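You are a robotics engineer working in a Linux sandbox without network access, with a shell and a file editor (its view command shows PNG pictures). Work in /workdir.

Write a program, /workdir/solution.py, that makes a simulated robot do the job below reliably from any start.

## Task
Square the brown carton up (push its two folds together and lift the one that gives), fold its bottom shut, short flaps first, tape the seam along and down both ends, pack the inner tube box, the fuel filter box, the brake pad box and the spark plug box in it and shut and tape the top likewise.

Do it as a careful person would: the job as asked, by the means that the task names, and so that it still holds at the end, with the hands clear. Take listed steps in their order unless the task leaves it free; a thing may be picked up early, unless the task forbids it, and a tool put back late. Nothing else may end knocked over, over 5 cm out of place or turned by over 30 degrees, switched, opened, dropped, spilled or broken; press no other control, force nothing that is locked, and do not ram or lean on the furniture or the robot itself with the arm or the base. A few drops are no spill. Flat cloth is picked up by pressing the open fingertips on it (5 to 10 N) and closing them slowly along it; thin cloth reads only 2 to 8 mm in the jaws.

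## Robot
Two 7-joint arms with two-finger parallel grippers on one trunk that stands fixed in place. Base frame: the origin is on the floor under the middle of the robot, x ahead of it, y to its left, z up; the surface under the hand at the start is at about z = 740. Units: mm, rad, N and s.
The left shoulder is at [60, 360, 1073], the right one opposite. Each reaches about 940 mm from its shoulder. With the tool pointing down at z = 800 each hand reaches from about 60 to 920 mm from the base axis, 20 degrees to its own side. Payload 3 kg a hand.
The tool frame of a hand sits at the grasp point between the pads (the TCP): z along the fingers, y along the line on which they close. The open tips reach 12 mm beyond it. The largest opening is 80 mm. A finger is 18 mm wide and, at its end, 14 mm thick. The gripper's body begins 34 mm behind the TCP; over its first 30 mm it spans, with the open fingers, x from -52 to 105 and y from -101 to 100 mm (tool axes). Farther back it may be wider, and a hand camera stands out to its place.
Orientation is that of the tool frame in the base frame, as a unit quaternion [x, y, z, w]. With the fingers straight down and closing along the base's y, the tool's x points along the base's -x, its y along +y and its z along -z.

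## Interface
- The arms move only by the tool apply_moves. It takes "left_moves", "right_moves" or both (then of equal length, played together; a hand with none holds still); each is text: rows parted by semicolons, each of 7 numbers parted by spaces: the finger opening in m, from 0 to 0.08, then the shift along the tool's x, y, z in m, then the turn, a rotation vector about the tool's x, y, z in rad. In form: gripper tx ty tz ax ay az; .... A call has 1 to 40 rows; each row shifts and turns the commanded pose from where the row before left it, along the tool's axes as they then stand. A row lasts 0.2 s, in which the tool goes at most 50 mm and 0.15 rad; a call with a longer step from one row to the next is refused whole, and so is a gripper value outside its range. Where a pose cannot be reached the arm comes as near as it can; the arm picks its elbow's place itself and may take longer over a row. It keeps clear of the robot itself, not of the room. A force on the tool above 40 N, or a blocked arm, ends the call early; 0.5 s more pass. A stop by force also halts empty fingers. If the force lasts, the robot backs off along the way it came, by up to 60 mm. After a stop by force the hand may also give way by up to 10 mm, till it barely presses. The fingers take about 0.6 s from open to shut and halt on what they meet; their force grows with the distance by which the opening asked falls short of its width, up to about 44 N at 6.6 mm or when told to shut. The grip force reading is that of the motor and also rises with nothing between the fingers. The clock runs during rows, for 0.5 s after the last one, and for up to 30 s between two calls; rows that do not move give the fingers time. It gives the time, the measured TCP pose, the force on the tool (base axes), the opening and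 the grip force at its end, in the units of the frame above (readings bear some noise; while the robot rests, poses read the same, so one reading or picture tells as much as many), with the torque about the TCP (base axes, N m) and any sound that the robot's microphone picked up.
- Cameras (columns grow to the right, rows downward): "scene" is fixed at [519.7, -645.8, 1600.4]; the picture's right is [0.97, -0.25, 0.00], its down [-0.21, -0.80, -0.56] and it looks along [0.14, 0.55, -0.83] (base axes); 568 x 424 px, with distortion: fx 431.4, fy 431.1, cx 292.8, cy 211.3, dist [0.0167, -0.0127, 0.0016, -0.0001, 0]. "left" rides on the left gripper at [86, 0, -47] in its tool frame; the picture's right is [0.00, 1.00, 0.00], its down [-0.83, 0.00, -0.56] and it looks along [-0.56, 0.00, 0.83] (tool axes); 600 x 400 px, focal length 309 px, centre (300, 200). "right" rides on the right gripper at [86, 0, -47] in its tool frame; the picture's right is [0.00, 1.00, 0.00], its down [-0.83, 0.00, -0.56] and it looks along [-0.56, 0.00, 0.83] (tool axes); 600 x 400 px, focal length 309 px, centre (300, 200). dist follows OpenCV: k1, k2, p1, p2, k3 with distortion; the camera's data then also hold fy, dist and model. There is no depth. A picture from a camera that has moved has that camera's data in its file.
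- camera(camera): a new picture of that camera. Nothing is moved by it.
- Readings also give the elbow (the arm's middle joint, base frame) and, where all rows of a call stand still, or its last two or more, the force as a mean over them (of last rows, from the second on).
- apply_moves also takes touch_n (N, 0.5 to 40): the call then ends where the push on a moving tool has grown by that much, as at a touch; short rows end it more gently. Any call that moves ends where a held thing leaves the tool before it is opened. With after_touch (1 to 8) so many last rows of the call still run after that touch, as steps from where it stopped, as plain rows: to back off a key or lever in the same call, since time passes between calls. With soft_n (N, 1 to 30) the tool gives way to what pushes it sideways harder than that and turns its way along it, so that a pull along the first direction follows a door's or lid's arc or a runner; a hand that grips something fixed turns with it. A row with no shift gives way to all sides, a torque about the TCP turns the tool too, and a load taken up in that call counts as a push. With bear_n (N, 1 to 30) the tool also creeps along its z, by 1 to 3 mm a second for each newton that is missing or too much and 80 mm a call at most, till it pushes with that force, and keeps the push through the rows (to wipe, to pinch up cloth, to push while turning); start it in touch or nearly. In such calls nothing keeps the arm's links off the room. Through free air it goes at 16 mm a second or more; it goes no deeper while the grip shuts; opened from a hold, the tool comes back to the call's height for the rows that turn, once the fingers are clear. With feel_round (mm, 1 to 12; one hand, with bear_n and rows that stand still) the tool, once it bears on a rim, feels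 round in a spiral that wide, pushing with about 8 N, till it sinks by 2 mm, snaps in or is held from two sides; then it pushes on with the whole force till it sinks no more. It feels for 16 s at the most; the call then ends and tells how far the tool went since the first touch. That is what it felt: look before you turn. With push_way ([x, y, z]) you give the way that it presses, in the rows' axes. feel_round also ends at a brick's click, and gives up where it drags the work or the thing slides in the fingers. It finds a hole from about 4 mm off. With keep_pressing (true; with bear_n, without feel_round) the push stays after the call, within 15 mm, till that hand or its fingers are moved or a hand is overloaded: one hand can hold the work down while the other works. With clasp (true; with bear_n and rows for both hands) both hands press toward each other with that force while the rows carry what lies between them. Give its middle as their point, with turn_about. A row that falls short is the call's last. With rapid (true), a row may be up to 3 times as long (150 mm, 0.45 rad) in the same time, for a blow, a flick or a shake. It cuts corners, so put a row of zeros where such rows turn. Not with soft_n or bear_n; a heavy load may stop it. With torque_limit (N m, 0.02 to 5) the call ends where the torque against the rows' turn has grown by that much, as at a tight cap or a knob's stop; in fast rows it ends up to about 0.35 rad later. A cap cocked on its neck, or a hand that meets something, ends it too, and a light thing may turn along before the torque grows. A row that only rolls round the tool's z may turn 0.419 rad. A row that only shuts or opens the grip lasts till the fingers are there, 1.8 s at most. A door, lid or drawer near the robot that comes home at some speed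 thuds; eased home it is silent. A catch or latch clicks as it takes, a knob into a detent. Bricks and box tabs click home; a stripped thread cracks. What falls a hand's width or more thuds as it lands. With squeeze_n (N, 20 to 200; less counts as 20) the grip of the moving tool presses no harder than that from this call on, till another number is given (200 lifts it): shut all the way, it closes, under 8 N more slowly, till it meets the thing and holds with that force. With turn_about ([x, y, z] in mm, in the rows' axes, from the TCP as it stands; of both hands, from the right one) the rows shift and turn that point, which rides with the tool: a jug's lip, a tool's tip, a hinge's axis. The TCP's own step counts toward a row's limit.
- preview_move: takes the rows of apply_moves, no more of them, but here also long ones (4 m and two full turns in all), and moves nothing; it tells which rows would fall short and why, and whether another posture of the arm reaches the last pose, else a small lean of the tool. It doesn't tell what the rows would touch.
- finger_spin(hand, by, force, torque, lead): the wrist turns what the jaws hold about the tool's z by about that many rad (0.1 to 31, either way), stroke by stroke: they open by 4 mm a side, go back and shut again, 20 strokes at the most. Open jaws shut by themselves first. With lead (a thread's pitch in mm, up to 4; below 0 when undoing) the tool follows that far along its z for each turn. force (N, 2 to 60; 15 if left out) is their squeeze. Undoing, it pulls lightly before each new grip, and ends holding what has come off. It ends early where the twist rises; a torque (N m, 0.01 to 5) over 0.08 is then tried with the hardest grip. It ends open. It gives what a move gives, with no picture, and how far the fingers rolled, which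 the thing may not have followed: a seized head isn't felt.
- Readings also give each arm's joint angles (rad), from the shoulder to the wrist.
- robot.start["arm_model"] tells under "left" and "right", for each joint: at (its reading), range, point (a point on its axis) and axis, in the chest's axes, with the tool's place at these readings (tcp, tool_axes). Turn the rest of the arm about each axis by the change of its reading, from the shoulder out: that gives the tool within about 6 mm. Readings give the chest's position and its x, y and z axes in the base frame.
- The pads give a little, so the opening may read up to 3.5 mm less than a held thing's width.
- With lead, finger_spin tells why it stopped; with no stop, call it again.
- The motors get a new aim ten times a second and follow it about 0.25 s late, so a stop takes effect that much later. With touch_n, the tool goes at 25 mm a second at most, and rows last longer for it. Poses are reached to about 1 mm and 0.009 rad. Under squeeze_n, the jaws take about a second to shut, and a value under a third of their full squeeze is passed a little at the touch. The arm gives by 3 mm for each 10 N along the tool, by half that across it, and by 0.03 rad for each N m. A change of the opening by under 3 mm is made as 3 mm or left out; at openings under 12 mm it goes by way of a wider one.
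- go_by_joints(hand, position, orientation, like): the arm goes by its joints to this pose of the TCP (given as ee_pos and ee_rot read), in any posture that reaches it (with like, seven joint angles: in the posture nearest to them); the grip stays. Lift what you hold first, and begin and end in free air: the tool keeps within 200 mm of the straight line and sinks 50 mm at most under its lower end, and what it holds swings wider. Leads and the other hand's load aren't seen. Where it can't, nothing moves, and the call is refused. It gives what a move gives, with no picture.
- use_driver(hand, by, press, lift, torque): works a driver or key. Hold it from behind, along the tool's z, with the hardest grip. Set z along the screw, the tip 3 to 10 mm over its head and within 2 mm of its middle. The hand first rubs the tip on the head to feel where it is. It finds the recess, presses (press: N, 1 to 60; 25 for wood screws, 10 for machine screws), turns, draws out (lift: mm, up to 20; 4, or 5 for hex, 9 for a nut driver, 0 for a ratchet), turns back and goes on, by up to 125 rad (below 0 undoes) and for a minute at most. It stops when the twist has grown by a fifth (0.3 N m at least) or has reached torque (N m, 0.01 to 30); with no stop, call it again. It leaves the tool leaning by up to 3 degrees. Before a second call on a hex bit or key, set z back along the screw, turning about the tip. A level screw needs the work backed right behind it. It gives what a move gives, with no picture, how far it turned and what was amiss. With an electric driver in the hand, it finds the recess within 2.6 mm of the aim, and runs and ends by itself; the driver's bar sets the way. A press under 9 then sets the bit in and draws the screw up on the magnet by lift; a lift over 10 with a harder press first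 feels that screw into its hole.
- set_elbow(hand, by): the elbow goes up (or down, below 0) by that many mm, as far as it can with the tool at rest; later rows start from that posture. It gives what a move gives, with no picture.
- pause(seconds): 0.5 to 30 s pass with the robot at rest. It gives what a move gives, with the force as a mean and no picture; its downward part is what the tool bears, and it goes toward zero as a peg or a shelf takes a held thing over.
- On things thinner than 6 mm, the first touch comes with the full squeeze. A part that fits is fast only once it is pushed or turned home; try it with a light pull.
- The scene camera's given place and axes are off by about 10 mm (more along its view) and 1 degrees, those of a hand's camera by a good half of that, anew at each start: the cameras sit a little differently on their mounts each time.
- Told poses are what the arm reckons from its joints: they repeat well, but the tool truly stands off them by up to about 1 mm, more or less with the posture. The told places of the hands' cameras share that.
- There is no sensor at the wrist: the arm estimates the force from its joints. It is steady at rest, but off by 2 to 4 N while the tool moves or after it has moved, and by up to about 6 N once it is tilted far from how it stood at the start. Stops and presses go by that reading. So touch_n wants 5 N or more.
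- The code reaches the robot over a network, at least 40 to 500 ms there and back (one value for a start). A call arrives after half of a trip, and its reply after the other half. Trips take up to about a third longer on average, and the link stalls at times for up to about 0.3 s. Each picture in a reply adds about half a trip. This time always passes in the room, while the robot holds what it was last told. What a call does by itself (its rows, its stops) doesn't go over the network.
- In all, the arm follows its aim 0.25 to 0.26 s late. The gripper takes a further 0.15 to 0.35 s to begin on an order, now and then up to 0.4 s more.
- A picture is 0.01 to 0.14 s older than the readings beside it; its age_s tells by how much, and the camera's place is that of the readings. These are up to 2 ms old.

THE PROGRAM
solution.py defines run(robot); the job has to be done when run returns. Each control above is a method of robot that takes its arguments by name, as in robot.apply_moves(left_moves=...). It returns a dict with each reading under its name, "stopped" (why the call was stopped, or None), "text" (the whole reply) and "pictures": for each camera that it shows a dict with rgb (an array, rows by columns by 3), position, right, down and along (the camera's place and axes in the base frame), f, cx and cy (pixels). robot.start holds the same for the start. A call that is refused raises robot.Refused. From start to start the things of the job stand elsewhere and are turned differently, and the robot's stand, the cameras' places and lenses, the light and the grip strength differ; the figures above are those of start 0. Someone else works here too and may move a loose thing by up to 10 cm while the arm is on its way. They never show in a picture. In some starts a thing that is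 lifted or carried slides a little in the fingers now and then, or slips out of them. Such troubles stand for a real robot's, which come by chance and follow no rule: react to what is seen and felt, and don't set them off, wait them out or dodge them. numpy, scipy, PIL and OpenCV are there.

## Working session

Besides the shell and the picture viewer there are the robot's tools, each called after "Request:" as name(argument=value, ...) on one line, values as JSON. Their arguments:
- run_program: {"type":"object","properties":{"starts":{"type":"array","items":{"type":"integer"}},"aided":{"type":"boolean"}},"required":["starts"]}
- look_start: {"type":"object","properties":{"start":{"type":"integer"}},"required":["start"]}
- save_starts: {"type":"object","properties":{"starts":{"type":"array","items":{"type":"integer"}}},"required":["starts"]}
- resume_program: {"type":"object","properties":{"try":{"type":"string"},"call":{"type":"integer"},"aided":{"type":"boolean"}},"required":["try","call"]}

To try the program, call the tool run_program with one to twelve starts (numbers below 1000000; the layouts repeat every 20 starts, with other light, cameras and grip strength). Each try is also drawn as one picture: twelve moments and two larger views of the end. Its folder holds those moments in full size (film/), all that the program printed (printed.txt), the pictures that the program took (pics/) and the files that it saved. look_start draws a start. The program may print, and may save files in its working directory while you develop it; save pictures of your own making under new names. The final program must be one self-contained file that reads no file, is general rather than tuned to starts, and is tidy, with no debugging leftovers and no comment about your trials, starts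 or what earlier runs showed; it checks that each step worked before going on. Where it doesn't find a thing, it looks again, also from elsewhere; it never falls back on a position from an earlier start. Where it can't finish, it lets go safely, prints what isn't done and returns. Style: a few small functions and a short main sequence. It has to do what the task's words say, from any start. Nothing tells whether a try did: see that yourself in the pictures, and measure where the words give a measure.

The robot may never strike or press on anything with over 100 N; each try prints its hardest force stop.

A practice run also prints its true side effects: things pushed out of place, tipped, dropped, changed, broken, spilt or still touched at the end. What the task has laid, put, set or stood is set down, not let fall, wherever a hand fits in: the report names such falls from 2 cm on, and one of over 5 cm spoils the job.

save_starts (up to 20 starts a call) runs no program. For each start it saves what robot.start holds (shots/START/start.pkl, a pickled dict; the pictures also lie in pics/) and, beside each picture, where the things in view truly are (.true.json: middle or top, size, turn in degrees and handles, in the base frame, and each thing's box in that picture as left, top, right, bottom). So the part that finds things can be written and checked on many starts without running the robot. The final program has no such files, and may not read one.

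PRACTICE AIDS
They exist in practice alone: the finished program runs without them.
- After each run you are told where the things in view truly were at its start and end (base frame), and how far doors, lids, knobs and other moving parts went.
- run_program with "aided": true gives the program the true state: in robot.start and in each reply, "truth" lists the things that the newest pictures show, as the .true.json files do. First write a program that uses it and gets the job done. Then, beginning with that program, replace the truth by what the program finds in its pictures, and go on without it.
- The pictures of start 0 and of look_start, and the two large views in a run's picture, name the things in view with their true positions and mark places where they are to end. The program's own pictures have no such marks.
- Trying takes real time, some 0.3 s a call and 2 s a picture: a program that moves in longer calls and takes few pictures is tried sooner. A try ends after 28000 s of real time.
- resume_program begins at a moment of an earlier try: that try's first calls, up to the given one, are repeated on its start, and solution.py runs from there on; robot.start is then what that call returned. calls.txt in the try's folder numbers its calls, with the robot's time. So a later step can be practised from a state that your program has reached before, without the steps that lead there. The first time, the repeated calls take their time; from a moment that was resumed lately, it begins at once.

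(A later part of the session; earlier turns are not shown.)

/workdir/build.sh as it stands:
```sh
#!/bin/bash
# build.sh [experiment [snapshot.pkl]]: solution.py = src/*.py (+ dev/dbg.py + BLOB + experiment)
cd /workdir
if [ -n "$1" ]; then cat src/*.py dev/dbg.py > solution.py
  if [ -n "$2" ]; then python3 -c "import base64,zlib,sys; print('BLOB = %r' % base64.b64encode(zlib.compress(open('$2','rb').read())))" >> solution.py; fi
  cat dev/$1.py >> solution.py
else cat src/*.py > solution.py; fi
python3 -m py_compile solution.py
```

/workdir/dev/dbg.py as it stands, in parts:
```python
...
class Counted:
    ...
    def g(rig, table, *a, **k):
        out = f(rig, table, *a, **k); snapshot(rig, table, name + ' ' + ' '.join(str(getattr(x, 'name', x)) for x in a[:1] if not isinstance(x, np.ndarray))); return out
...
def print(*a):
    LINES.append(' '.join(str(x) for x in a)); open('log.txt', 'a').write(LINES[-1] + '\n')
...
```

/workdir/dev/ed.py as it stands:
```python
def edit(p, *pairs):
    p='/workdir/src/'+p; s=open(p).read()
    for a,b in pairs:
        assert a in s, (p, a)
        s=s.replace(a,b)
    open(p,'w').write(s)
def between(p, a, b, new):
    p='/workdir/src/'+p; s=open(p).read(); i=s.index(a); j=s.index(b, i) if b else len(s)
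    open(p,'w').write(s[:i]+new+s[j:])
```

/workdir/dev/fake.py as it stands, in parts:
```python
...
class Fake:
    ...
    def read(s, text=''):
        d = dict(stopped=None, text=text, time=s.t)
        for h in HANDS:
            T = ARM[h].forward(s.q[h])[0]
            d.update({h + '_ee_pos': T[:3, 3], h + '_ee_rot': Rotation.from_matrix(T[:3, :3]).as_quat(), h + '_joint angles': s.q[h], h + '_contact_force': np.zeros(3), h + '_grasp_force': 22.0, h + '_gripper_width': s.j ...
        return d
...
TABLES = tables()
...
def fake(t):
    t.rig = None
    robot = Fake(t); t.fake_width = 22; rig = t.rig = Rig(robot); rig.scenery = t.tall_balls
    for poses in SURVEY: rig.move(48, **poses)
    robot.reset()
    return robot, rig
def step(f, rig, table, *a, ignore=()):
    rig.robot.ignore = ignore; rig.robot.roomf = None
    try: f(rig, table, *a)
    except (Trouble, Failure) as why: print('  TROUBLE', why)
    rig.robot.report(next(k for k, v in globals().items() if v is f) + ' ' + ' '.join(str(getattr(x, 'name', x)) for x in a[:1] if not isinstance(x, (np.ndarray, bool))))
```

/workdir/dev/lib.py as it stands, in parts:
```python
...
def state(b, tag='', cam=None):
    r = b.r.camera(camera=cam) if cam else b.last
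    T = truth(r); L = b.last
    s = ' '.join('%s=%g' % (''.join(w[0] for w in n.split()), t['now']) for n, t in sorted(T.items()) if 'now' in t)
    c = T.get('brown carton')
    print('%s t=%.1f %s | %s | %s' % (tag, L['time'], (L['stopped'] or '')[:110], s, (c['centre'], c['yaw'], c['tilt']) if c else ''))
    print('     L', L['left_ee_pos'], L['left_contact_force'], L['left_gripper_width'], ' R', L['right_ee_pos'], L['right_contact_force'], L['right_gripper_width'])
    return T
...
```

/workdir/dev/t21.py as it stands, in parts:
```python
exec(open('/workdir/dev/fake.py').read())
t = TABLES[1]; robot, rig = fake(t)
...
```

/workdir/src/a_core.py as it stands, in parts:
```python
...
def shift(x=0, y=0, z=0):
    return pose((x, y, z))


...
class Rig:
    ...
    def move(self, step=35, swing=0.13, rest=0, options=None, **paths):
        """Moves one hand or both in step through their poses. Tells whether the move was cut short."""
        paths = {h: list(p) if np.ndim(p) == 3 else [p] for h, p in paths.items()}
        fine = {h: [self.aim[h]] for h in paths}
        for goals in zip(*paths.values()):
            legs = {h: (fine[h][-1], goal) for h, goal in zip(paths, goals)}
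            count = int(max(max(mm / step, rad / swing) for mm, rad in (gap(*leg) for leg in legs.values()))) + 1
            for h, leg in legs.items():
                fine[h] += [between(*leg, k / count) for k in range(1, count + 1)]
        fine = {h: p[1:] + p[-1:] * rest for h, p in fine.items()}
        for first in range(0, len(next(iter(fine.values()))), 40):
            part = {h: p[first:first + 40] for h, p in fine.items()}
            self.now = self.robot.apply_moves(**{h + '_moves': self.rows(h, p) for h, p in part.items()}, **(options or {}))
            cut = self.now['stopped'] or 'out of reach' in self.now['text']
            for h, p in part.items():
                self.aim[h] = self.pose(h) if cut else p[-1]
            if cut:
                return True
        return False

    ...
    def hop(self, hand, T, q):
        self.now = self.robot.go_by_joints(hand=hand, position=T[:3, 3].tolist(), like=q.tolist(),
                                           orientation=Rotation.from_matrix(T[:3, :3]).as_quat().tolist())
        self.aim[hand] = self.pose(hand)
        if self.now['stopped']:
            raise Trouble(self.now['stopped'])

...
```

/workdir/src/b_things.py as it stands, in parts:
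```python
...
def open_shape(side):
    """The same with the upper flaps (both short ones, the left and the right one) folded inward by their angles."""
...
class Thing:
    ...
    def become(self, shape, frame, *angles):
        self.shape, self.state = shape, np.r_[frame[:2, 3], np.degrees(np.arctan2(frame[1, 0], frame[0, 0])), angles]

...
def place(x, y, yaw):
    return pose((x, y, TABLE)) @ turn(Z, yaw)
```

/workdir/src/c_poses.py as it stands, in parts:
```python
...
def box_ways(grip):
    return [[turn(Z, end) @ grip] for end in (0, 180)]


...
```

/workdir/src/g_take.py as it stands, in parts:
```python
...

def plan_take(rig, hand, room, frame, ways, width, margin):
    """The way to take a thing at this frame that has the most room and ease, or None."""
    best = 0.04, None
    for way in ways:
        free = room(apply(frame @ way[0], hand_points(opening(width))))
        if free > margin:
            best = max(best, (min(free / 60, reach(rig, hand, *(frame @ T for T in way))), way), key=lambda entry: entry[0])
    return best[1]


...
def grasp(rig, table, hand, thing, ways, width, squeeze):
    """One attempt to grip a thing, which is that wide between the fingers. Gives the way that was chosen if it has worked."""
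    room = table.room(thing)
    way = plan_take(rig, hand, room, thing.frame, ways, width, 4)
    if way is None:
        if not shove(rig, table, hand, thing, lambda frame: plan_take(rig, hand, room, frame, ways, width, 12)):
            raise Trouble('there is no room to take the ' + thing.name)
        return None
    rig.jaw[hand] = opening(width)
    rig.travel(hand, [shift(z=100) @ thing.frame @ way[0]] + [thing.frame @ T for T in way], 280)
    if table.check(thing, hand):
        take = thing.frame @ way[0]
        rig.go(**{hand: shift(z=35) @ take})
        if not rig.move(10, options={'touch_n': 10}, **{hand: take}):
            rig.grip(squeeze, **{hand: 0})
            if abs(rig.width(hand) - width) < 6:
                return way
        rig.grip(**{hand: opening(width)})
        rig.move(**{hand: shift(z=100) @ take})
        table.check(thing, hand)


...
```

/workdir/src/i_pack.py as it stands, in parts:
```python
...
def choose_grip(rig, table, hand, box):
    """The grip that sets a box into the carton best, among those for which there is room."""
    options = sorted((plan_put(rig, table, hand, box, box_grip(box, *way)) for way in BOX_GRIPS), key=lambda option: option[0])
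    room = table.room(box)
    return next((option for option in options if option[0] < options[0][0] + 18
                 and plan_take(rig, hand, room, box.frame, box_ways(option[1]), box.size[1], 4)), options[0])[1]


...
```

View /workdir/v/a.png

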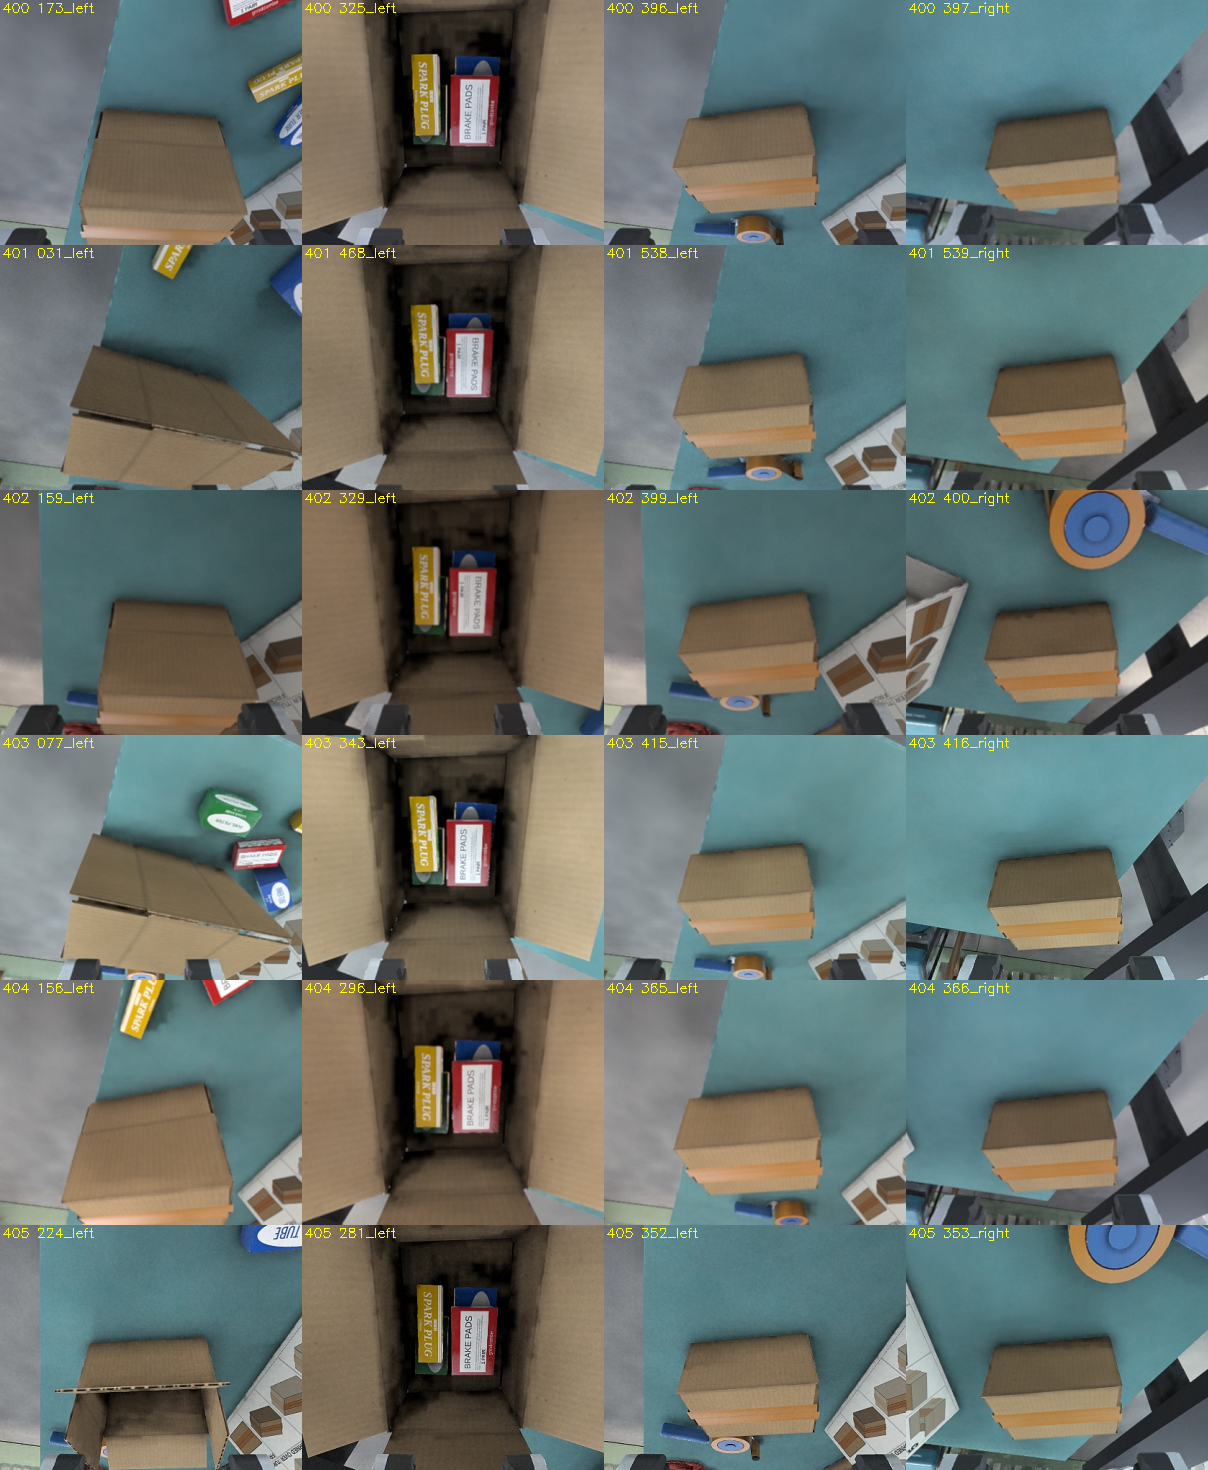

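```bash
cd /workdir && python3 - <<'E'
exec(open('/workdir/dev/ed.py').read())
edit('g_take.py',
 ('''def plan_take(rig, hand, room, frame, ways, width, margin):
    """The way to take a thing at this frame that has the most room and ease, or None."""
    best = 0.04, None
''', '''def plan_take(rig, hand, room, frame, ways, width, margin, ease=0.04):
    """The way to take a thing at this frame that has the most room and ease, or None if none has this much."""
    best = ease, None
'''),
 ('''        if not shove(rig, table, hand, thing, lambda frame: plan_take(rig, hand, room, frame, ways, width, 12)):
''', '''        if not any(shove(rig, table, hand, thing, lambda frame: plan_take(rig, hand, room, frame, ways, width, 12, ease))
                   for ease in (0.18, 0.04)):
'''))
E
./build.sh; cat > dev/t22.py <<'E'
exec(open('/workdir/dev/fake.py').read())
t = TABLES[1]; robot, rig = fake(t)
t.carton.become(open_shape('bottom'), place(550, -201, 22), 0, 58, 45, 45); g = t.gun; t.home = g.frame
_shove = shove
def shove(rig, table, hand, thing, *a):
    b = thing.state.copy(); t0 = time.time(); ok = _shove(rig, table, hand, thing, *a); d = thing.state - b; thing.state = b + 0.7 * d; print('     shove', ok, d[:2].astype(int), '%.0fs' % (time.time() - t0)); return ok
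for st in ((572, -603, 124), (640, -560, 170), (700, -480, -150), (720, -560, 90)):
    g.become(g.sides[1], place(*st)); print(st); t.fake_width = 22; rig.jaw['right'] = 60
    step(take_gun, rig, t, ignore=(g,)); print(g.sides.index(g.shape), g.state); step(put_gun_down, rig, t, ignore=(g,))
t.carton.become(open_shape('top'), place(550, -201, 25), 0, 0, -52, -52)
for st in ((901, 80, 30), (860, 200, 100), (880, -20, 0)):
    b = t.boxes[0]; b.become(b.sides[0], place(*st)); t.fake_width = 50; print(st)
    for k in range(4):
        try:
            if grasp(rig, t, 'left', b, box_ways(choose_grip(rig, t, 'left', b)), 50, 20): print('  gripped', b.state); break
        except Trouble as why: print(why); break
    rig.jaw['left'] = 60; rig.move(left=shift(z=200) @ rig.aim['left'])
E
timeout 560 python3 dev/t22.py 2>&1 | cut -c1-150 | tail -50
```

```text
(572, -603, 124)
     shove True [-24  24] 4s
     shove True [ 0 20] 2s
     take_gun                   t= 82 ease (0.15, 'r18') near (209, 'wrist', 'fore', 4) room (25, 'r10') hops 3
0 [ 687.85 -497.82   30.  ]
     put_gun_down               t= 91 ease (0.5, 'r33') near (347, 'hand', 'fore', 33) room (25, 'r33') hops 0
(640, -560, 170)
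     shove True [-108   62] 13s
     shove True [-33   9] 4s
     shove True [-5 19] 3s
     take_gun                   t=183 ease (0.14, 'r61') near (265, 'fore', 'fore', 43) room (25, 'r38') hops 4
0 [ 687.85 -497.82   30.  ]
     put_gun_down               t=191 ease (0.5, 'r75') near (347, 'hand', 'fore', 75) room (25, 'r75') hops 0
(700, -480, -150)
     shove True [-120   32] 6s
     shove True [-43  25] 6s
  !! take_gun                   t=252 ease (0.04, 'r94') near (177, 'wrist', 'fore', 94) room (25, 'r100') hops 0
0 [ 687.85 -497.82   30.  ]
     put_gun_down               t=261 ease (0.5, 'r104') near (335, 'hand', 'fore', 104) room (25, 'r104') hops 0
(720, -560, 90)
     shove True [-10  17] 2s
     take_gun                   t=311 ease (0.12, 'r118') near (296, 'wrist', 'fore', 119) room (25, 'r109') hops 0
0 [ 687.85 -497.82   30.  ]
     put_gun_down               t=319 ease (0.5, 'r128') near (332, 'hand', 'fore', 128) room (25, 'r128') hops 0
(901, 80, 30)
     shove True [-17  30] 2s
  gripped [888.75 101.22  30.  ]
(860, 200, 100)
  gripped [860. 200. 100.]
(880, -20, 0)
  gripped [880. -20.   0.]
```

```bash
cd /workdir && ./build.sh && cp -r src old/src_131 && cp solution.py old/solution_131.py
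```

```text
(no output)
```

Request:
run_program(starts=[406,407,408,409,410,411])

```text
start 406: the program ran to its end; ended at 673 s after 293 calls; force stops 0; side effects: inner tube box was let fall 2 cm into its place; picture: runs/131_start406/film.png
truly, at the start (base frame, mm): brown carton middle [714.0, -114.0, 742.0], turned -87.0 degrees; inner tube box middle [866.0, 85.0, 762.0], turned 176.0 degrees; brown carton inside top [664.0, -116.0, 818.0], turned -87.0 degrees; fuel filter box middle [720.0, 100.0, 760.0], turned -127.0 degrees; brake pad box middle [622.0, 67.0, 751.0], turned 5.0 degrees; spark plug box middle [524.0, 110.0, 753.0], turned -86.0 degrees; brown carton right bottom flap middle [632.0, -298.0, 744.0], turned to -0.0 degrees (shut 90.0, open 0.0); brown carton back bottom flap middle [627.0, -268.0, 751.0], turned to 0.0 degrees (shut 90.0, open 0.0); brown carton right wall middle [722.0, -294.0, 744.0], turned to 2.0 degrees (shut 90.0, open 0.0); brown carton back wall middle [721.0, -264.0, 751.0], turned to 178.0 degrees (shut 90.0, open 0.0); blue tape gun middle [741.0, -516.0, 769.0], turned -17.0 degrees; brown carton right top flap middle [812.0, -289.0, 744.0], turned to -0.0 degrees (shut 90.0, open 0.0); brown carton front bottom flap middle [620.0, -118.0, 742.0], turned to 0.0 degrees (shut 90.0, open 0.0); brown carton back top flap middle [815.0, -259.0, 751.0], turned to 0.0 degrees (shut 90.0, open 0.0); brown carton left bottom flap middle [622.0, -88.0, 748.0], turned to 0.0 degrees (shut 90.0, open 0.0); brown carton left wall middle [712.0, -84.0, 748.0], turned to 2.0 degrees (shut 90.0, open 0.0)
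truly, at the end (base frame, mm): brown carton middle [540.0, -109.0, 797.0], turned 29.0 degrees; brown carton back top flap middle [602.0, -207.0, 853.0], turned to 90.3 degrees (shut 90.0, open 0.0); brown carton front top flap middle [559.0, -142.0, 853.0], turned to 90.3 degrees (shut 90.0, open 0.0); brown carton back wall middle [620.0, -240.0, 797.0], turned to 92.5 degrees (shut 90.0, open 0.0); blue tape gun middle [744.0, -520.0, 769.0], turned -17.0 degrees; brown carton left top flap middle [519.0, -206.0, 849.0], turned to 90.0 degrees (shut 90.0, open 0.0); brown carton right top flap middle [641.0, -143.0, 849.0], turned to 90.0 degrees (shut 90.0, open 0.0); brown carton left wall middle [487.0, -226.0, 797.0], turned to 87.5 degrees (shut 90.0, open 0.0); brown carton right wall middle [674.0, -123.0, 797.0], turned to 87.5 degrees (shut 90.0, open 0.0)
truly, parts that move: brown carton right bottom flap turns from 90 (shut) to 0 (open) degrees: -0 at the start, -0 to 91.5 on the way, 89.7 at the end; brown carton back bottom flap turns from 90 (shut) to 0 (open) degrees: 0 at the start, -55 to 90.3 on the way, 90 at the end; brown carton right wall turns from 90 (shut) to 0 (open) degrees: 2 at the start, 2 to 124 on the way, 87.5 at the end; brown carton back wall turns from 90 (shut) to 0 (open) degrees: 178 at the start, 56 to 178 on the way, 92.5 at the end; brown carton right top flap turns from 90 (shut) to 0 (open) degrees: -0 at the start, -0 to 90 on the way, 90 at the end; brown carton front bottom flap turns from 90 (shut) to 0 (open) degrees: 0 at the start, -55 to 90.4 on the way, 90 at the end; brown carton back top flap turns from 90 (shut) to 0 (open) degrees: 0 at the start, -85.5 to 90.3 on the way, 90.3 at the end; brown carton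 left bottom flap turns from 90 (shut) to 0 (open) degrees: 0 at the start, 0 to 91 on the way, 89.7 at the end

start 407: the program ran to its end; ended at 662 s after 281 calls; force stops 0; side effects: fuel filter box was let fall 2 cm into its place; picture: runs/131_start407/film.png
truly, at the start (base frame, mm): brown carton middle [570.0, -105.0, 742.0], turned -90.0 degrees; inner tube box middle [735.0, 93.0, 762.0], turned 92.0 degrees; brown carton inside top [520.0, -105.0, 818.0], turned -90.0 degrees; fuel filter box middle [600.0, 110.0, 760.0], turned -2.0 degrees; brake pad box middle [640.0, 206.0, 751.0], turned -86.0 degrees; spark plug box middle [414.0, 139.0, 753.0], turned 104.0 degrees; brown carton back bottom flap middle [476.0, -255.0, 751.0], turned to 0.0 degrees (shut 90.0, open 0.0); brown carton back wall middle [570.0, -255.0, 751.0], turned to 178.0 degrees (shut 90.0, open 0.0); brown carton right bottom flap middle [480.0, -285.0, 744.0], turned to -0.0 degrees (shut 90.0, open 0.0); brown carton right wall middle [570.0, -285.0, 744.0], turned to 2.0 degrees (shut 90.0, open 0.0); brown carton front bottom flap middle [476.0, -105.0, 742.0], turned to 0.0 degrees (shut 90.0, open 0.0); brown carton left bottom flap middle [480.0, -75.0, 748.0], turned to 0.0 degrees (shut 90.0, open 0.0); brown carton left wall middle [570.0, -75.0, 748.0], turned to 2.0 degrees (shut 90.0, open 0.0); brown carton back top flap middle [664.0, -255.0, 751.0], turned to 0.0 degrees (shut 90.0, open 0.0); brown carton right top flap middle [660.0, -285.0, 744.0], turned to -0.0 degrees (shut 90.0, open 0.0); brown carton front top flap middle [664.0, -105.0, 742.0], turned to 0.0 degrees (shut 90.0, open 0.0)
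truly, at the end (base frame, mm): brown carton middle [506.0, -130.0, 797.0], turned 28.0 degrees; blue tape gun middle [594.0, -488.0, 769.0], turned 9.0 degrees; brown carton front top flap middle [524.0, -164.0, 853.0], turned to 90.3 degrees (shut 90.0, open 0.0); brown carton back top flap middle [566.0, -229.0, 853.0], turned to 90.3 degrees (shut 90.0, open 0.0); brown carton back wall middle [583.0, -263.0, 797.0], turned to 92.6 degrees (shut 90.0, open 0.0); brown carton right top flap middle [606.0, -166.0, 849.0], turned to 90.0 degrees (shut 90.0, open 0.0); brown carton left top flap middle [483.0, -227.0, 849.0], turned to 90.0 degrees (shut 90.0, open 0.0); brown carton right wall middle [640.0, -147.0, 797.0], turned to 87.4 degrees (shut 90.0, open 0.0); brown carton left wall middle [450.0, -246.0, 797.0], turned to 87.4 degrees (shut 90.0, open 0.0); leaflet middle [939.0, -180.0, 873.0], turned -90.0 degrees
truly, parts that move: brown carton back bottom flap turns from 90 (shut) to 0 (open) degrees: 0 at the start, -54.2 to 90.3 on the way, 90 at the end; brown carton back wall turns from 90 (shut) to 0 (open) degrees: 178 at the start, 64.5 to 178 on the way, 92.6 at the end; brown carton right bottom flap turns from 90 (shut) to 0 (open) degrees: -0 at the start, -0 to 90 on the way, 89.7 at the end; brown carton right wall turns from 90 (shut) to 0 (open) degrees: 2 at the start, 2 to 115.5 on the way, 87.4 at the end; brown carton front bottom flap turns from 90 (shut) to 0 (open) degrees: 0 at the start, -54.8 to 90.3 on the way, 90 at the end; brown carton left bottom flap turns from 90 (shut) to 0 (open) degrees: 0 at the start, 0 to 90 on the way, 89.7 at the end; brown carton left wall turns from 90 (shut) to 0 (open) degrees: 2 at the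 start, 2 to 115.5 on the way, 87.4 at the end; brown carton back top flap turns from 90 (shut) to 0 (open) degrees: 0 at the start, -84.9 to 90.3 on the way, 90.3 at the end

start 408: the program ran to its end; ended at 700 s after 324 calls; force stops 0; side effects: inner tube box was let fall 2 cm into its place; picture: runs/131_start408/film.png
truly, at the start (base frame, mm): brown carton middle [569.0, -190.0, 742.0], turned -59.0 degrees; inner tube box middle [816.0, 94.0, 762.0], turned 85.0 degrees; brown carton inside top [526.0, -215.0, 818.0], turned -59.0 degrees; fuel filter box middle [615.0, 119.0, 760.0], turned -64.0 degrees; brake pad box middle [497.0, 138.0, 751.0], turned 109.0 degrees; spark plug box middle [685.0, 23.0, 753.0], turned -12.0 degrees; brown carton front bottom flap middle [488.0, -238.0, 742.0], turned to 0.0 degrees (shut 90.0, open 0.0); brown carton left bottom flap middle [476.0, -210.0, 748.0], turned to 0.0 degrees (shut 90.0, open 0.0); brown carton back bottom flap middle [566.0, -367.0, 751.0], turned to 0.0 degrees (shut 90.0, open 0.0); brown carton left wall middle [553.0, -164.0, 748.0], turned to 2.0 degrees (shut 90.0, open 0.0); brown carton back wall middle [646.0, -318.0, 751.0], turned to 178.0 degrees (shut 90.0, open 0.0); brown carton left top flap middle [630.0, -117.0, 748.0], turned to 0.0 degrees (shut 90.0, open 0.0); brown carton front top flap middle [649.0, -141.0, 742.0], turned to 0.0 degrees (shut 90.0, open 0.0); brown carton back top flap middle [727.0, -269.0, 751.0], turned to 0.0 degrees (shut 90.0, open 0.0); blue tape gun middle [669.0, -520.0, 769.0], turned 22.0 degrees
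truly, at the end (base frame, mm): brown carton middle [508.0, -135.0, 797.0], turned 30.0 degrees; brown carton front top flap middle [527.0, -168.0, 853.0], turned to 90.3 degrees (shut 90.0, open 0.0); brown carton back top flap middle [571.0, -232.0, 853.0], turned to 90.3 degrees (shut 90.0, open 0.0); blue tape gun middle [671.0, -521.0, 769.0], turned 22.0 degrees; brown carton back wall middle [590.0, -265.0, 797.0], turned to 92.6 degrees (shut 90.0, open 0.0); brown carton right top flap middle [609.0, -167.0, 849.0], turned to 90.0 degrees (shut 90.0, open 0.0); brown carton left top flap middle [489.0, -233.0, 849.0], turned to 90.0 degrees (shut 90.0, open 0.0); brown carton right wall middle [641.0, -146.0, 797.0], turned to 87.4 degrees (shut 90.0, open 0.0); brown carton left wall middle [457.0, -254.0, 797.0], turned to 87.4 degrees (shut 90.0, open 0.0)
truly, parts that move: brown carton front bottom flap turns from 90 (shut) to 0 (open) degrees: 0 at the start, -54.8 to 90.3 on the way, 90 at the end; brown carton left bottom flap turns from 90 (shut) to 0 (open) degrees: 0 at the start, 0 to 90 on the way, 89.7 at the end; brown carton back bottom flap turns from 90 (shut) to 0 (open) degrees: 0 at the start, -56.8 to 90.3 on the way, 90 at the end; brown carton left wall turns from 90 (shut) to 0 (open) degrees: 2 at the start, 2 to 126.1 on the way, 87.4 at the end; brown carton back wall turns from 90 (shut) to 0 (open) degrees: 178 at the start, 53.9 to 178 on the way, 92.6 at the end; brown carton left top flap turns from 90 (shut) to 0 (open) degrees: 0 at the start, 0 to 90 on the way, 90 at the end; brown carton front top flap turns from 90 (shut) to 0 (open) degrees: 0 at the start, -85.5 to 90.3 on the way, 90.3 at the end; brown carton back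 top flap turns from 90 (shut) to 0 (open) degrees: 0 at the start, -84.4 to 90.3 on the way, 90.3 at the end

start 409: the program ran to its end; ended at 661 s after 310 calls; force stops 0; side effects: none; picture: runs/131_start409/film.png
truly, at the start (base frame, mm): brown carton middle [643.0, -219.0, 742.0], turned -112.0 degrees; inner tube box middle [664.0, -17.0, 762.0], turned 33.0 degrees; brown carton inside top [597.0, -200.0, 818.0], turned -112.0 degrees; fuel filter box middle [734.0, 89.0, 760.0], turned 160.0 degrees; brake pad box middle [603.0, 100.0, 751.0], turned -180.0 degrees; spark plug box middle [540.0, -21.0, 753.0], turned -165.0 degrees; brown carton back bottom flap middle [499.0, -322.0, 751.0], turned to 0.0 degrees (shut 90.0, open 0.0); brown carton front bottom flap middle [556.0, -183.0, 742.0], turned to 0.0 degrees (shut 90.0, open 0.0); brown carton back wall middle [586.0, -357.0, 751.0], turned to 178.0 degrees (shut 90.0, open 0.0); brown carton left bottom flap middle [571.0, -157.0, 748.0], turned to 0.0 degrees (shut 90.0, open 0.0); brown carton left wall middle [654.0, -191.0, 748.0], turned to 2.0 degrees (shut 90.0, open 0.0); brown carton back top flap middle [673.0, -393.0, 751.0], turned to 0.0 degrees (shut 90.0, open 0.0); brown carton front top flap middle [730.0, -254.0, 742.0], turned to 0.0 degrees (shut 90.0, open 0.0); brown carton left top flap middle [738.0, -225.0, 748.0], turned to 0.0 degrees (shut 90.0, open 0.0)
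truly, at the end (base frame, mm): brown carton middle [510.0, -131.0, 797.0], turned 27.0 degrees; brown carton front top flap middle [528.0, -165.0, 853.0], turned to 90.3 degrees (shut 90.0, open 0.0); brown carton back top flap middle [569.0, -230.0, 853.0], turned to 90.3 degrees (shut 90.0, open 0.0); brown carton back wall middle [586.0, -264.0, 797.0], turned to 92.6 degrees (shut 90.0, open 0.0); brown carton right top flap middle [610.0, -167.0, 849.0], turned to 90.0 degrees (shut 90.0, open 0.0); brown carton left top flap middle [487.0, -228.0, 849.0], turned to 90.0 degrees (shut 90.0, open 0.0); blue tape gun middle [714.0, -596.0, 769.0], turned -13.0 degrees; brown carton right wall middle [643.0, -148.0, 797.0], turned to 87.4 degrees (shut 90.0, open 0.0); brown carton left wall middle [453.0, -247.0, 797.0], turned to 87.4 degrees (shut 90.0, open 0.0); leaflet middle [911.0, -186.0, 873.0], turned -97.0 degrees
truly, parts that move: brown carton back bottom flap turns from 90 (shut) to 0 (open) degrees: 0 at the start, -55.3 to 90.3 on the way, 90 at the end; brown carton front bottom flap turns from 90 (shut) to 0 (open) degrees: 0 at the start, -55.4 to 90.4 on the way, 90 at the end; brown carton back wall turns from 90 (shut) to 0 (open) degrees: 178 at the start, 58.3 to 178 on the way, 92.6 at the end; brown carton left bottom flap turns from 90 (shut) to 0 (open) degrees: 0 at the start, 0 to 91.2 on the way, 89.7 at the end; brown carton left wall turns from 90 (shut) to 0 (open) degrees: 2 at the start, 2 to 121.7 on the way, 87.4 at the end; brown carton back top flap turns from 90 (shut) to 0 (open) degrees: 0 at the start, -86.4 to 90.3 on the way, 90.3 at the end; brown carton front top flap turns from 90 (shut) to 0 (open) degrees: 0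 at the start, -87.4 to 90.3 on the way, 90.3 at the end; brown carton left top flap turns from 90 (shut) to 0 (open) degrees: 0 at the start, 0 to 90.2 on the way, 90 at the end

start 410: the program ran to its end; ended at 665 s after 307 calls; force stops 0; side effects: inner tube box was let fall 2 cm into its place; picture: runs/131_start410/film.png
truly, at the start (base frame, mm): brown carton middle [620.0, -205.0, 742.0], turned -90.0 degrees; inner tube box middle [700.0, -20.0, 762.0], turned -1.0 degrees; brown carton inside top [570.0, -205.0, 818.0], turned -90.0 degrees; fuel filter box middle [735.0, 79.0, 760.0], turned 42.0 degrees; brake pad box middle [497.0, 11.0, 751.0], turned -62.0 degrees; spark plug box middle [633.0, 127.0, 753.0], turned -4.0 degrees; brown carton back bottom flap middle [526.0, -355.0, 751.0], turned to 0.0 degrees (shut 90.0, open 0.0); brown carton right bottom flap middle [530.0, -385.0, 744.0], turned to -0.0 degrees (shut 90.0, open 0.0); brown carton front bottom flap middle [526.0, -205.0, 742.0], turned to 0.0 degrees (shut 90.0, open 0.0); brown carton left bottom flap middle [530.0, -175.0, 748.0], turned to 0.0 degrees (shut 90.0, open 0.0); brown carton back wall middle [620.0, -355.0, 751.0], turned to 178.0 degrees (shut 90.0, open 0.0); brown carton right wall middle [620.0, -385.0, 744.0], turned to 2.0 degrees (shut 90.0, open 0.0); brown carton left wall middle [620.0, -175.0, 748.0], turned to 2.0 degrees (shut 90.0, open 0.0); brown carton back top flap middle [714.0, -355.0, 751.0], turned to 0.0 degrees (shut 90.0, open 0.0); brown carton right top flap middle [710.0, -385.0, 744.0], turned to -0.0 degrees (shut 90.0, open 0.0); brown carton front top flap middle [714.0, -205.0, 742.0], turned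 to 0.0 degrees (shut 90.0, open 0.0)
truly, at the end (base frame, mm): brown carton middle [505.0, -137.0, 797.0], turned 29.0 degrees; brown carton front top flap middle [524.0, -171.0, 853.0], turned to 90.3 degrees (shut 90.0, open 0.0); brown carton back top flap middle [567.0, -235.0, 853.0], turned to 90.3 degrees (shut 90.0, open 0.0); brown carton back wall middle [586.0, -268.0, 797.0], turned to 92.6 degrees (shut 90.0, open 0.0); blue tape gun middle [648.0, -586.0, 769.0], turned 10.0 degrees; brown carton right top flap middle [606.0, -170.0, 849.0], turned to 90.0 degrees (shut 90.0, open 0.0); brown carton left top flap middle [485.0, -235.0, 849.0], turned to 90.0 degrees (shut 90.0, open 0.0); brown carton right wall middle [639.0, -150.0, 797.0], turned to 87.4 degrees (shut 90.0, open 0.0); brown carton left wall middle [452.0, -255.0, 797.0], turned to 87.4 degrees (shut 90.0, open 0.0); leaflet middle [989.0, -280.0, 873.0], turned -90.0 degrees
truly, parts that move: brown carton back bottom flap turns from 90 (shut) to 0 (open) degrees: 0 at the start, -55.7 to 90.3 on the way, 90 at the end; brown carton right bottom flap turns from 90 (shut) to 0 (open) degrees: -0 at the start, -0 to 90.1 on the way, 89.7 at the end; brown carton front bottom flap turns from 90 (shut) to 0 (open) degrees: 0 at the start, -54.7 to 90.3 on the way, 90 at the end; brown carton left bottom flap turns from 90 (shut) to 0 (open) degrees: 0 at the start, 0 to 90 on the way, 89.7 at the end; brown carton back wall turns from 90 (shut) to 0 (open) degrees: 178 at the start, 57.6 to 178 on the way, 92.6 at the end; brown carton right wall turns from 90 (shut) to 0 (open) degrees: 2 at the start, 2 to 122.4 on the way, 87.4 at the end; brown carton left wall turns from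 90 (shut) to 0 (open) degrees: 2 at the start, 2 to 122.4 on the way, 87.4 at the end; brown carton back top flap turns from 90 (shut) to 0 (open) degrees: 0 at the start, -86.6 to 90.3 on the way, 90.3 at the end

start 411: the program ran to its end; ended at 790 s after 379 calls; force stops 1, the hardest at 41 N; side effects: inner tube box was let fall 2 cm into its place; fuel filter box was let fall 2 cm into its place; picture: runs/131_start411/film.png
truly, at the start (base frame, mm): brown carton middle [638.0, -264.0, 742.0], turned -91.0 degrees; inner tube box middle [611.0, -56.0, 762.0], turned -63.0 degrees; brown carton inside top [588.0, -263.0, 818.0], turned -91.0 degrees; fuel filter box middle [752.0, -12.0, 760.0], turned -83.0 degrees; brake pad box middle [481.0, 16.0, 751.0], turned 33.0 degrees; spark plug box middle [504.0, -85.0, 753.0], turned -136.0 degrees; brown carton back bottom flap middle [542.0, -413.0, 751.0], turned to 0.0 degrees (shut 90.0, open 0.0); brown carton right bottom flap middle [546.0, -443.0, 744.0], turned to -0.0 degrees (shut 90.0, open 0.0); brown carton back wall middle [636.0, -414.0, 751.0], turned to 178.0 degrees (shut 90.0, open 0.0); brown carton right wall middle [636.0, -444.0, 744.0], turned to 2.0 degrees (shut 90.0, open 0.0); brown carton front bottom flap middle [544.0, -263.0, 742.0], turned to 0.0 degrees (shut 90.0, open 0.0); blue tape gun middle [658.0, -611.0, 769.0], turned 22.0 degrees; brown carton left bottom flap middle [548.0, -233.0, 748.0], turned to 0.0 degrees (shut 90.0, open 0.0); brown carton right top flap middle [726.0, -445.0, 744.0], turned to -0.0 degrees (shut 90.0, open 0.0); brown carton back top flap middle [730.0, -415.0, 751.0], turned to 0.0 degrees (shut 90.0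, open 0.0); brown carton left wall middle [638.0, -234.0, 748.0], turned to 2.0 degrees (shut 90.0, open 0.0)
truly, at the end (base frame, mm): brown carton middle [511.0, -135.0, 797.0], turned 26.0 degrees; brown carton back top flap middle [567.0, -236.0, 853.0], turned to 90.3 degrees (shut 90.0, open 0.0); brown carton front top flap middle [527.0, -169.0, 853.0], turned to 90.3 degrees (shut 90.0, open 0.0); brown carton back wall middle [584.0, -270.0, 797.0], turned to 92.6 degrees (shut 90.0, open 0.0); brown carton left top flap middle [485.0, -231.0, 849.0], turned to 90.0 degrees (shut 90.0, open 0.0); brown carton right top flap middle [610.0, -174.0, 849.0], turned to 90.0 degrees (shut 90.0, open 0.0); blue tape gun middle [658.0, -613.0, 769.0], turned 21.0 degrees; brown carton left wall middle [451.0, -250.0, 797.0], turned to 87.4 degrees (shut 90.0, open 0.0); brown carton right wall middle [643.0, -156.0, 797.0], turned to 87.4 degrees (shut 90.0, open 0.0); brown carton back bottom flap middle [567.0, -236.0, 742.0], turned to 90.0 degrees (shut 90.0, open 0.0); leaflet middle [978.0, -231.0, 873.0], turned -91.0 degrees
truly, parts that move: brown carton back bottom flap turns from 90 (shut) to 0 (open) degrees: 0 at the start, -54.5 to 90.3 on the way, 90 at the end; brown carton right bottom flap turns from 90 (shut) to 0 (open) degrees: -0 at the start, -0 to 90 on the way, 89.7 at the end; brown carton back wall turns from 90 (shut) to 0 (open) degrees: 178 at the start, 68.6 to 178 on the way, 92.6 at the end; brown carton right wall turns from 90 (shut) to 0 (open) degrees: 2 at the start, 2 to 111.4 on the way, 87.4 at the end; brown carton front bottom flap turns from 90 (shut) to 0 (open) degrees: 0 at the start, -55.8 to 90.3 on the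 way, 90 at the end; brown carton left bottom flap turns from 90 (shut) to 0 (open) degrees: 0 at the start, 0 to 90 on the way, 89.7 at the end; brown carton right top flap turns from 90 (shut) to 0 (open) degrees: -0 at the start, -0 to 90.2 on the way, 90 at the end; brown carton back top flap turns from 90 (shut) to 0 (open) degrees: 0 at the start, -87.5 to 90.4 on the way, 90.3 at the end
Shutting the top: stopped in row 9 (right hand): the force on the tool passed its limit at 41 N (the readings are from after the stop); the commanded pose is now the measured one.
```

```bash
cd /workdir; python3 dev/check.py runs/131_start4*; tail -112 runs/131_start411/calls.txt | cut -c1-60 | sed 's/apply_moves/m/; s/camera/c/; s/go_by_joints/J/; s/ s / /' | tr '\n' '|'; ls runs/131_start411/pics | grep png | tail -22 | tr '\n' ' '; ls runs/131_start411/film
```

```text
268 543.4 m|269 546.4 m|270 547.5 m|271 549.7 m|272 549.7 c|273 553.4 m|274 554.5 m|275 554.6 c|276 554.7 c|277 557.9 m|278 560.8 m|279 561.9 m|280 566.5 m|281 567.7 m|282 570.0 m|283 571.4 m|284 574.0 J|285 575.1 m|286 575.2 c|287 575.3 c|288 576.8 m|289 578.5 J|290 580.1 m|291 582.2 m|292 583.6 m|293 585.0 m|294 586.5 m|295 587.5 m|296 591.6 m|297 592.6 m|298 594.1 m|299 596.9 m|300 603.5 m|301 606.2 m|302 609.3 m|303 610.3 m|304 614.8 m|305 616.7 m|306 618.7 m|307 618.8 c|308 623.8 m|309 623.9 c|310 624.9 m|311 626.8 m|312 628.7 m|313 630.5 m|314 635.9 m|315 637.7 m|316 639.2 m|317 646.6 m|318 650.3 m|319 651.9 m|320 654.2 m|321 656.1 m|322 658.2 m|323 663.0 m|324 663.9 m|325 666.0 m|326 667.2 m|327 668.5 m|328 668.6 c|329 671.0 m|330 672.9 J|331 674.4 J|332 677.4 J|333 678.5 m|334 682.6 m|335 682.7 c|336 682.8 c|337 685.7 m|338 687.3 m|339 688.4 m|340 692.5 m|341 693.5 m|342 694.9 m|343 701.4 m|344 704.2 m|345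 707.7 m|346 708.7 m|347 713.2 m|348 714.4 m|349 716.4 m|350 716.4 c|351 720.8 m|352 720.9 c|353 722.1 m|354 724.2 m|355 725.8 m|356 727.6 m|357 733.0 m|358 734.8 m|359 736.3 m|360 743.7 m|361 747.5 m|362 749.0 m|363 755.0 m|364 757.1 m|365 758.7 m|366 759.9 m|367 761.8 m|368 768.2 m|369 769.5 m|370 774.1 m|371 775.9 m|372 778.0 m|373 779.3 m|374 781.2 m|375 781.3 c|376 785.5 m|377 789.5 m|378 789.5 c|379 789.6 c|275_right.png 283_left.png 286_left.png 291_right.png 296_left.png 300_left.png 306_right.png 313_left.png 316_left.png 317_right.png 328_left.png 329_right.png 351_right.png 353_right.png 373_right.png 380_left.png 381_right.png 396_right.png 398_right.png 423_right.png 426_left.png 427_right.png 00_0s.png
01_35s.png
02_83s.png
03_110s.png
04_141s.png
05_183s.png
06_260s.png
07_324s.png
08_406s.png
09_503s.png
10_687s.png
11_790s.png
```

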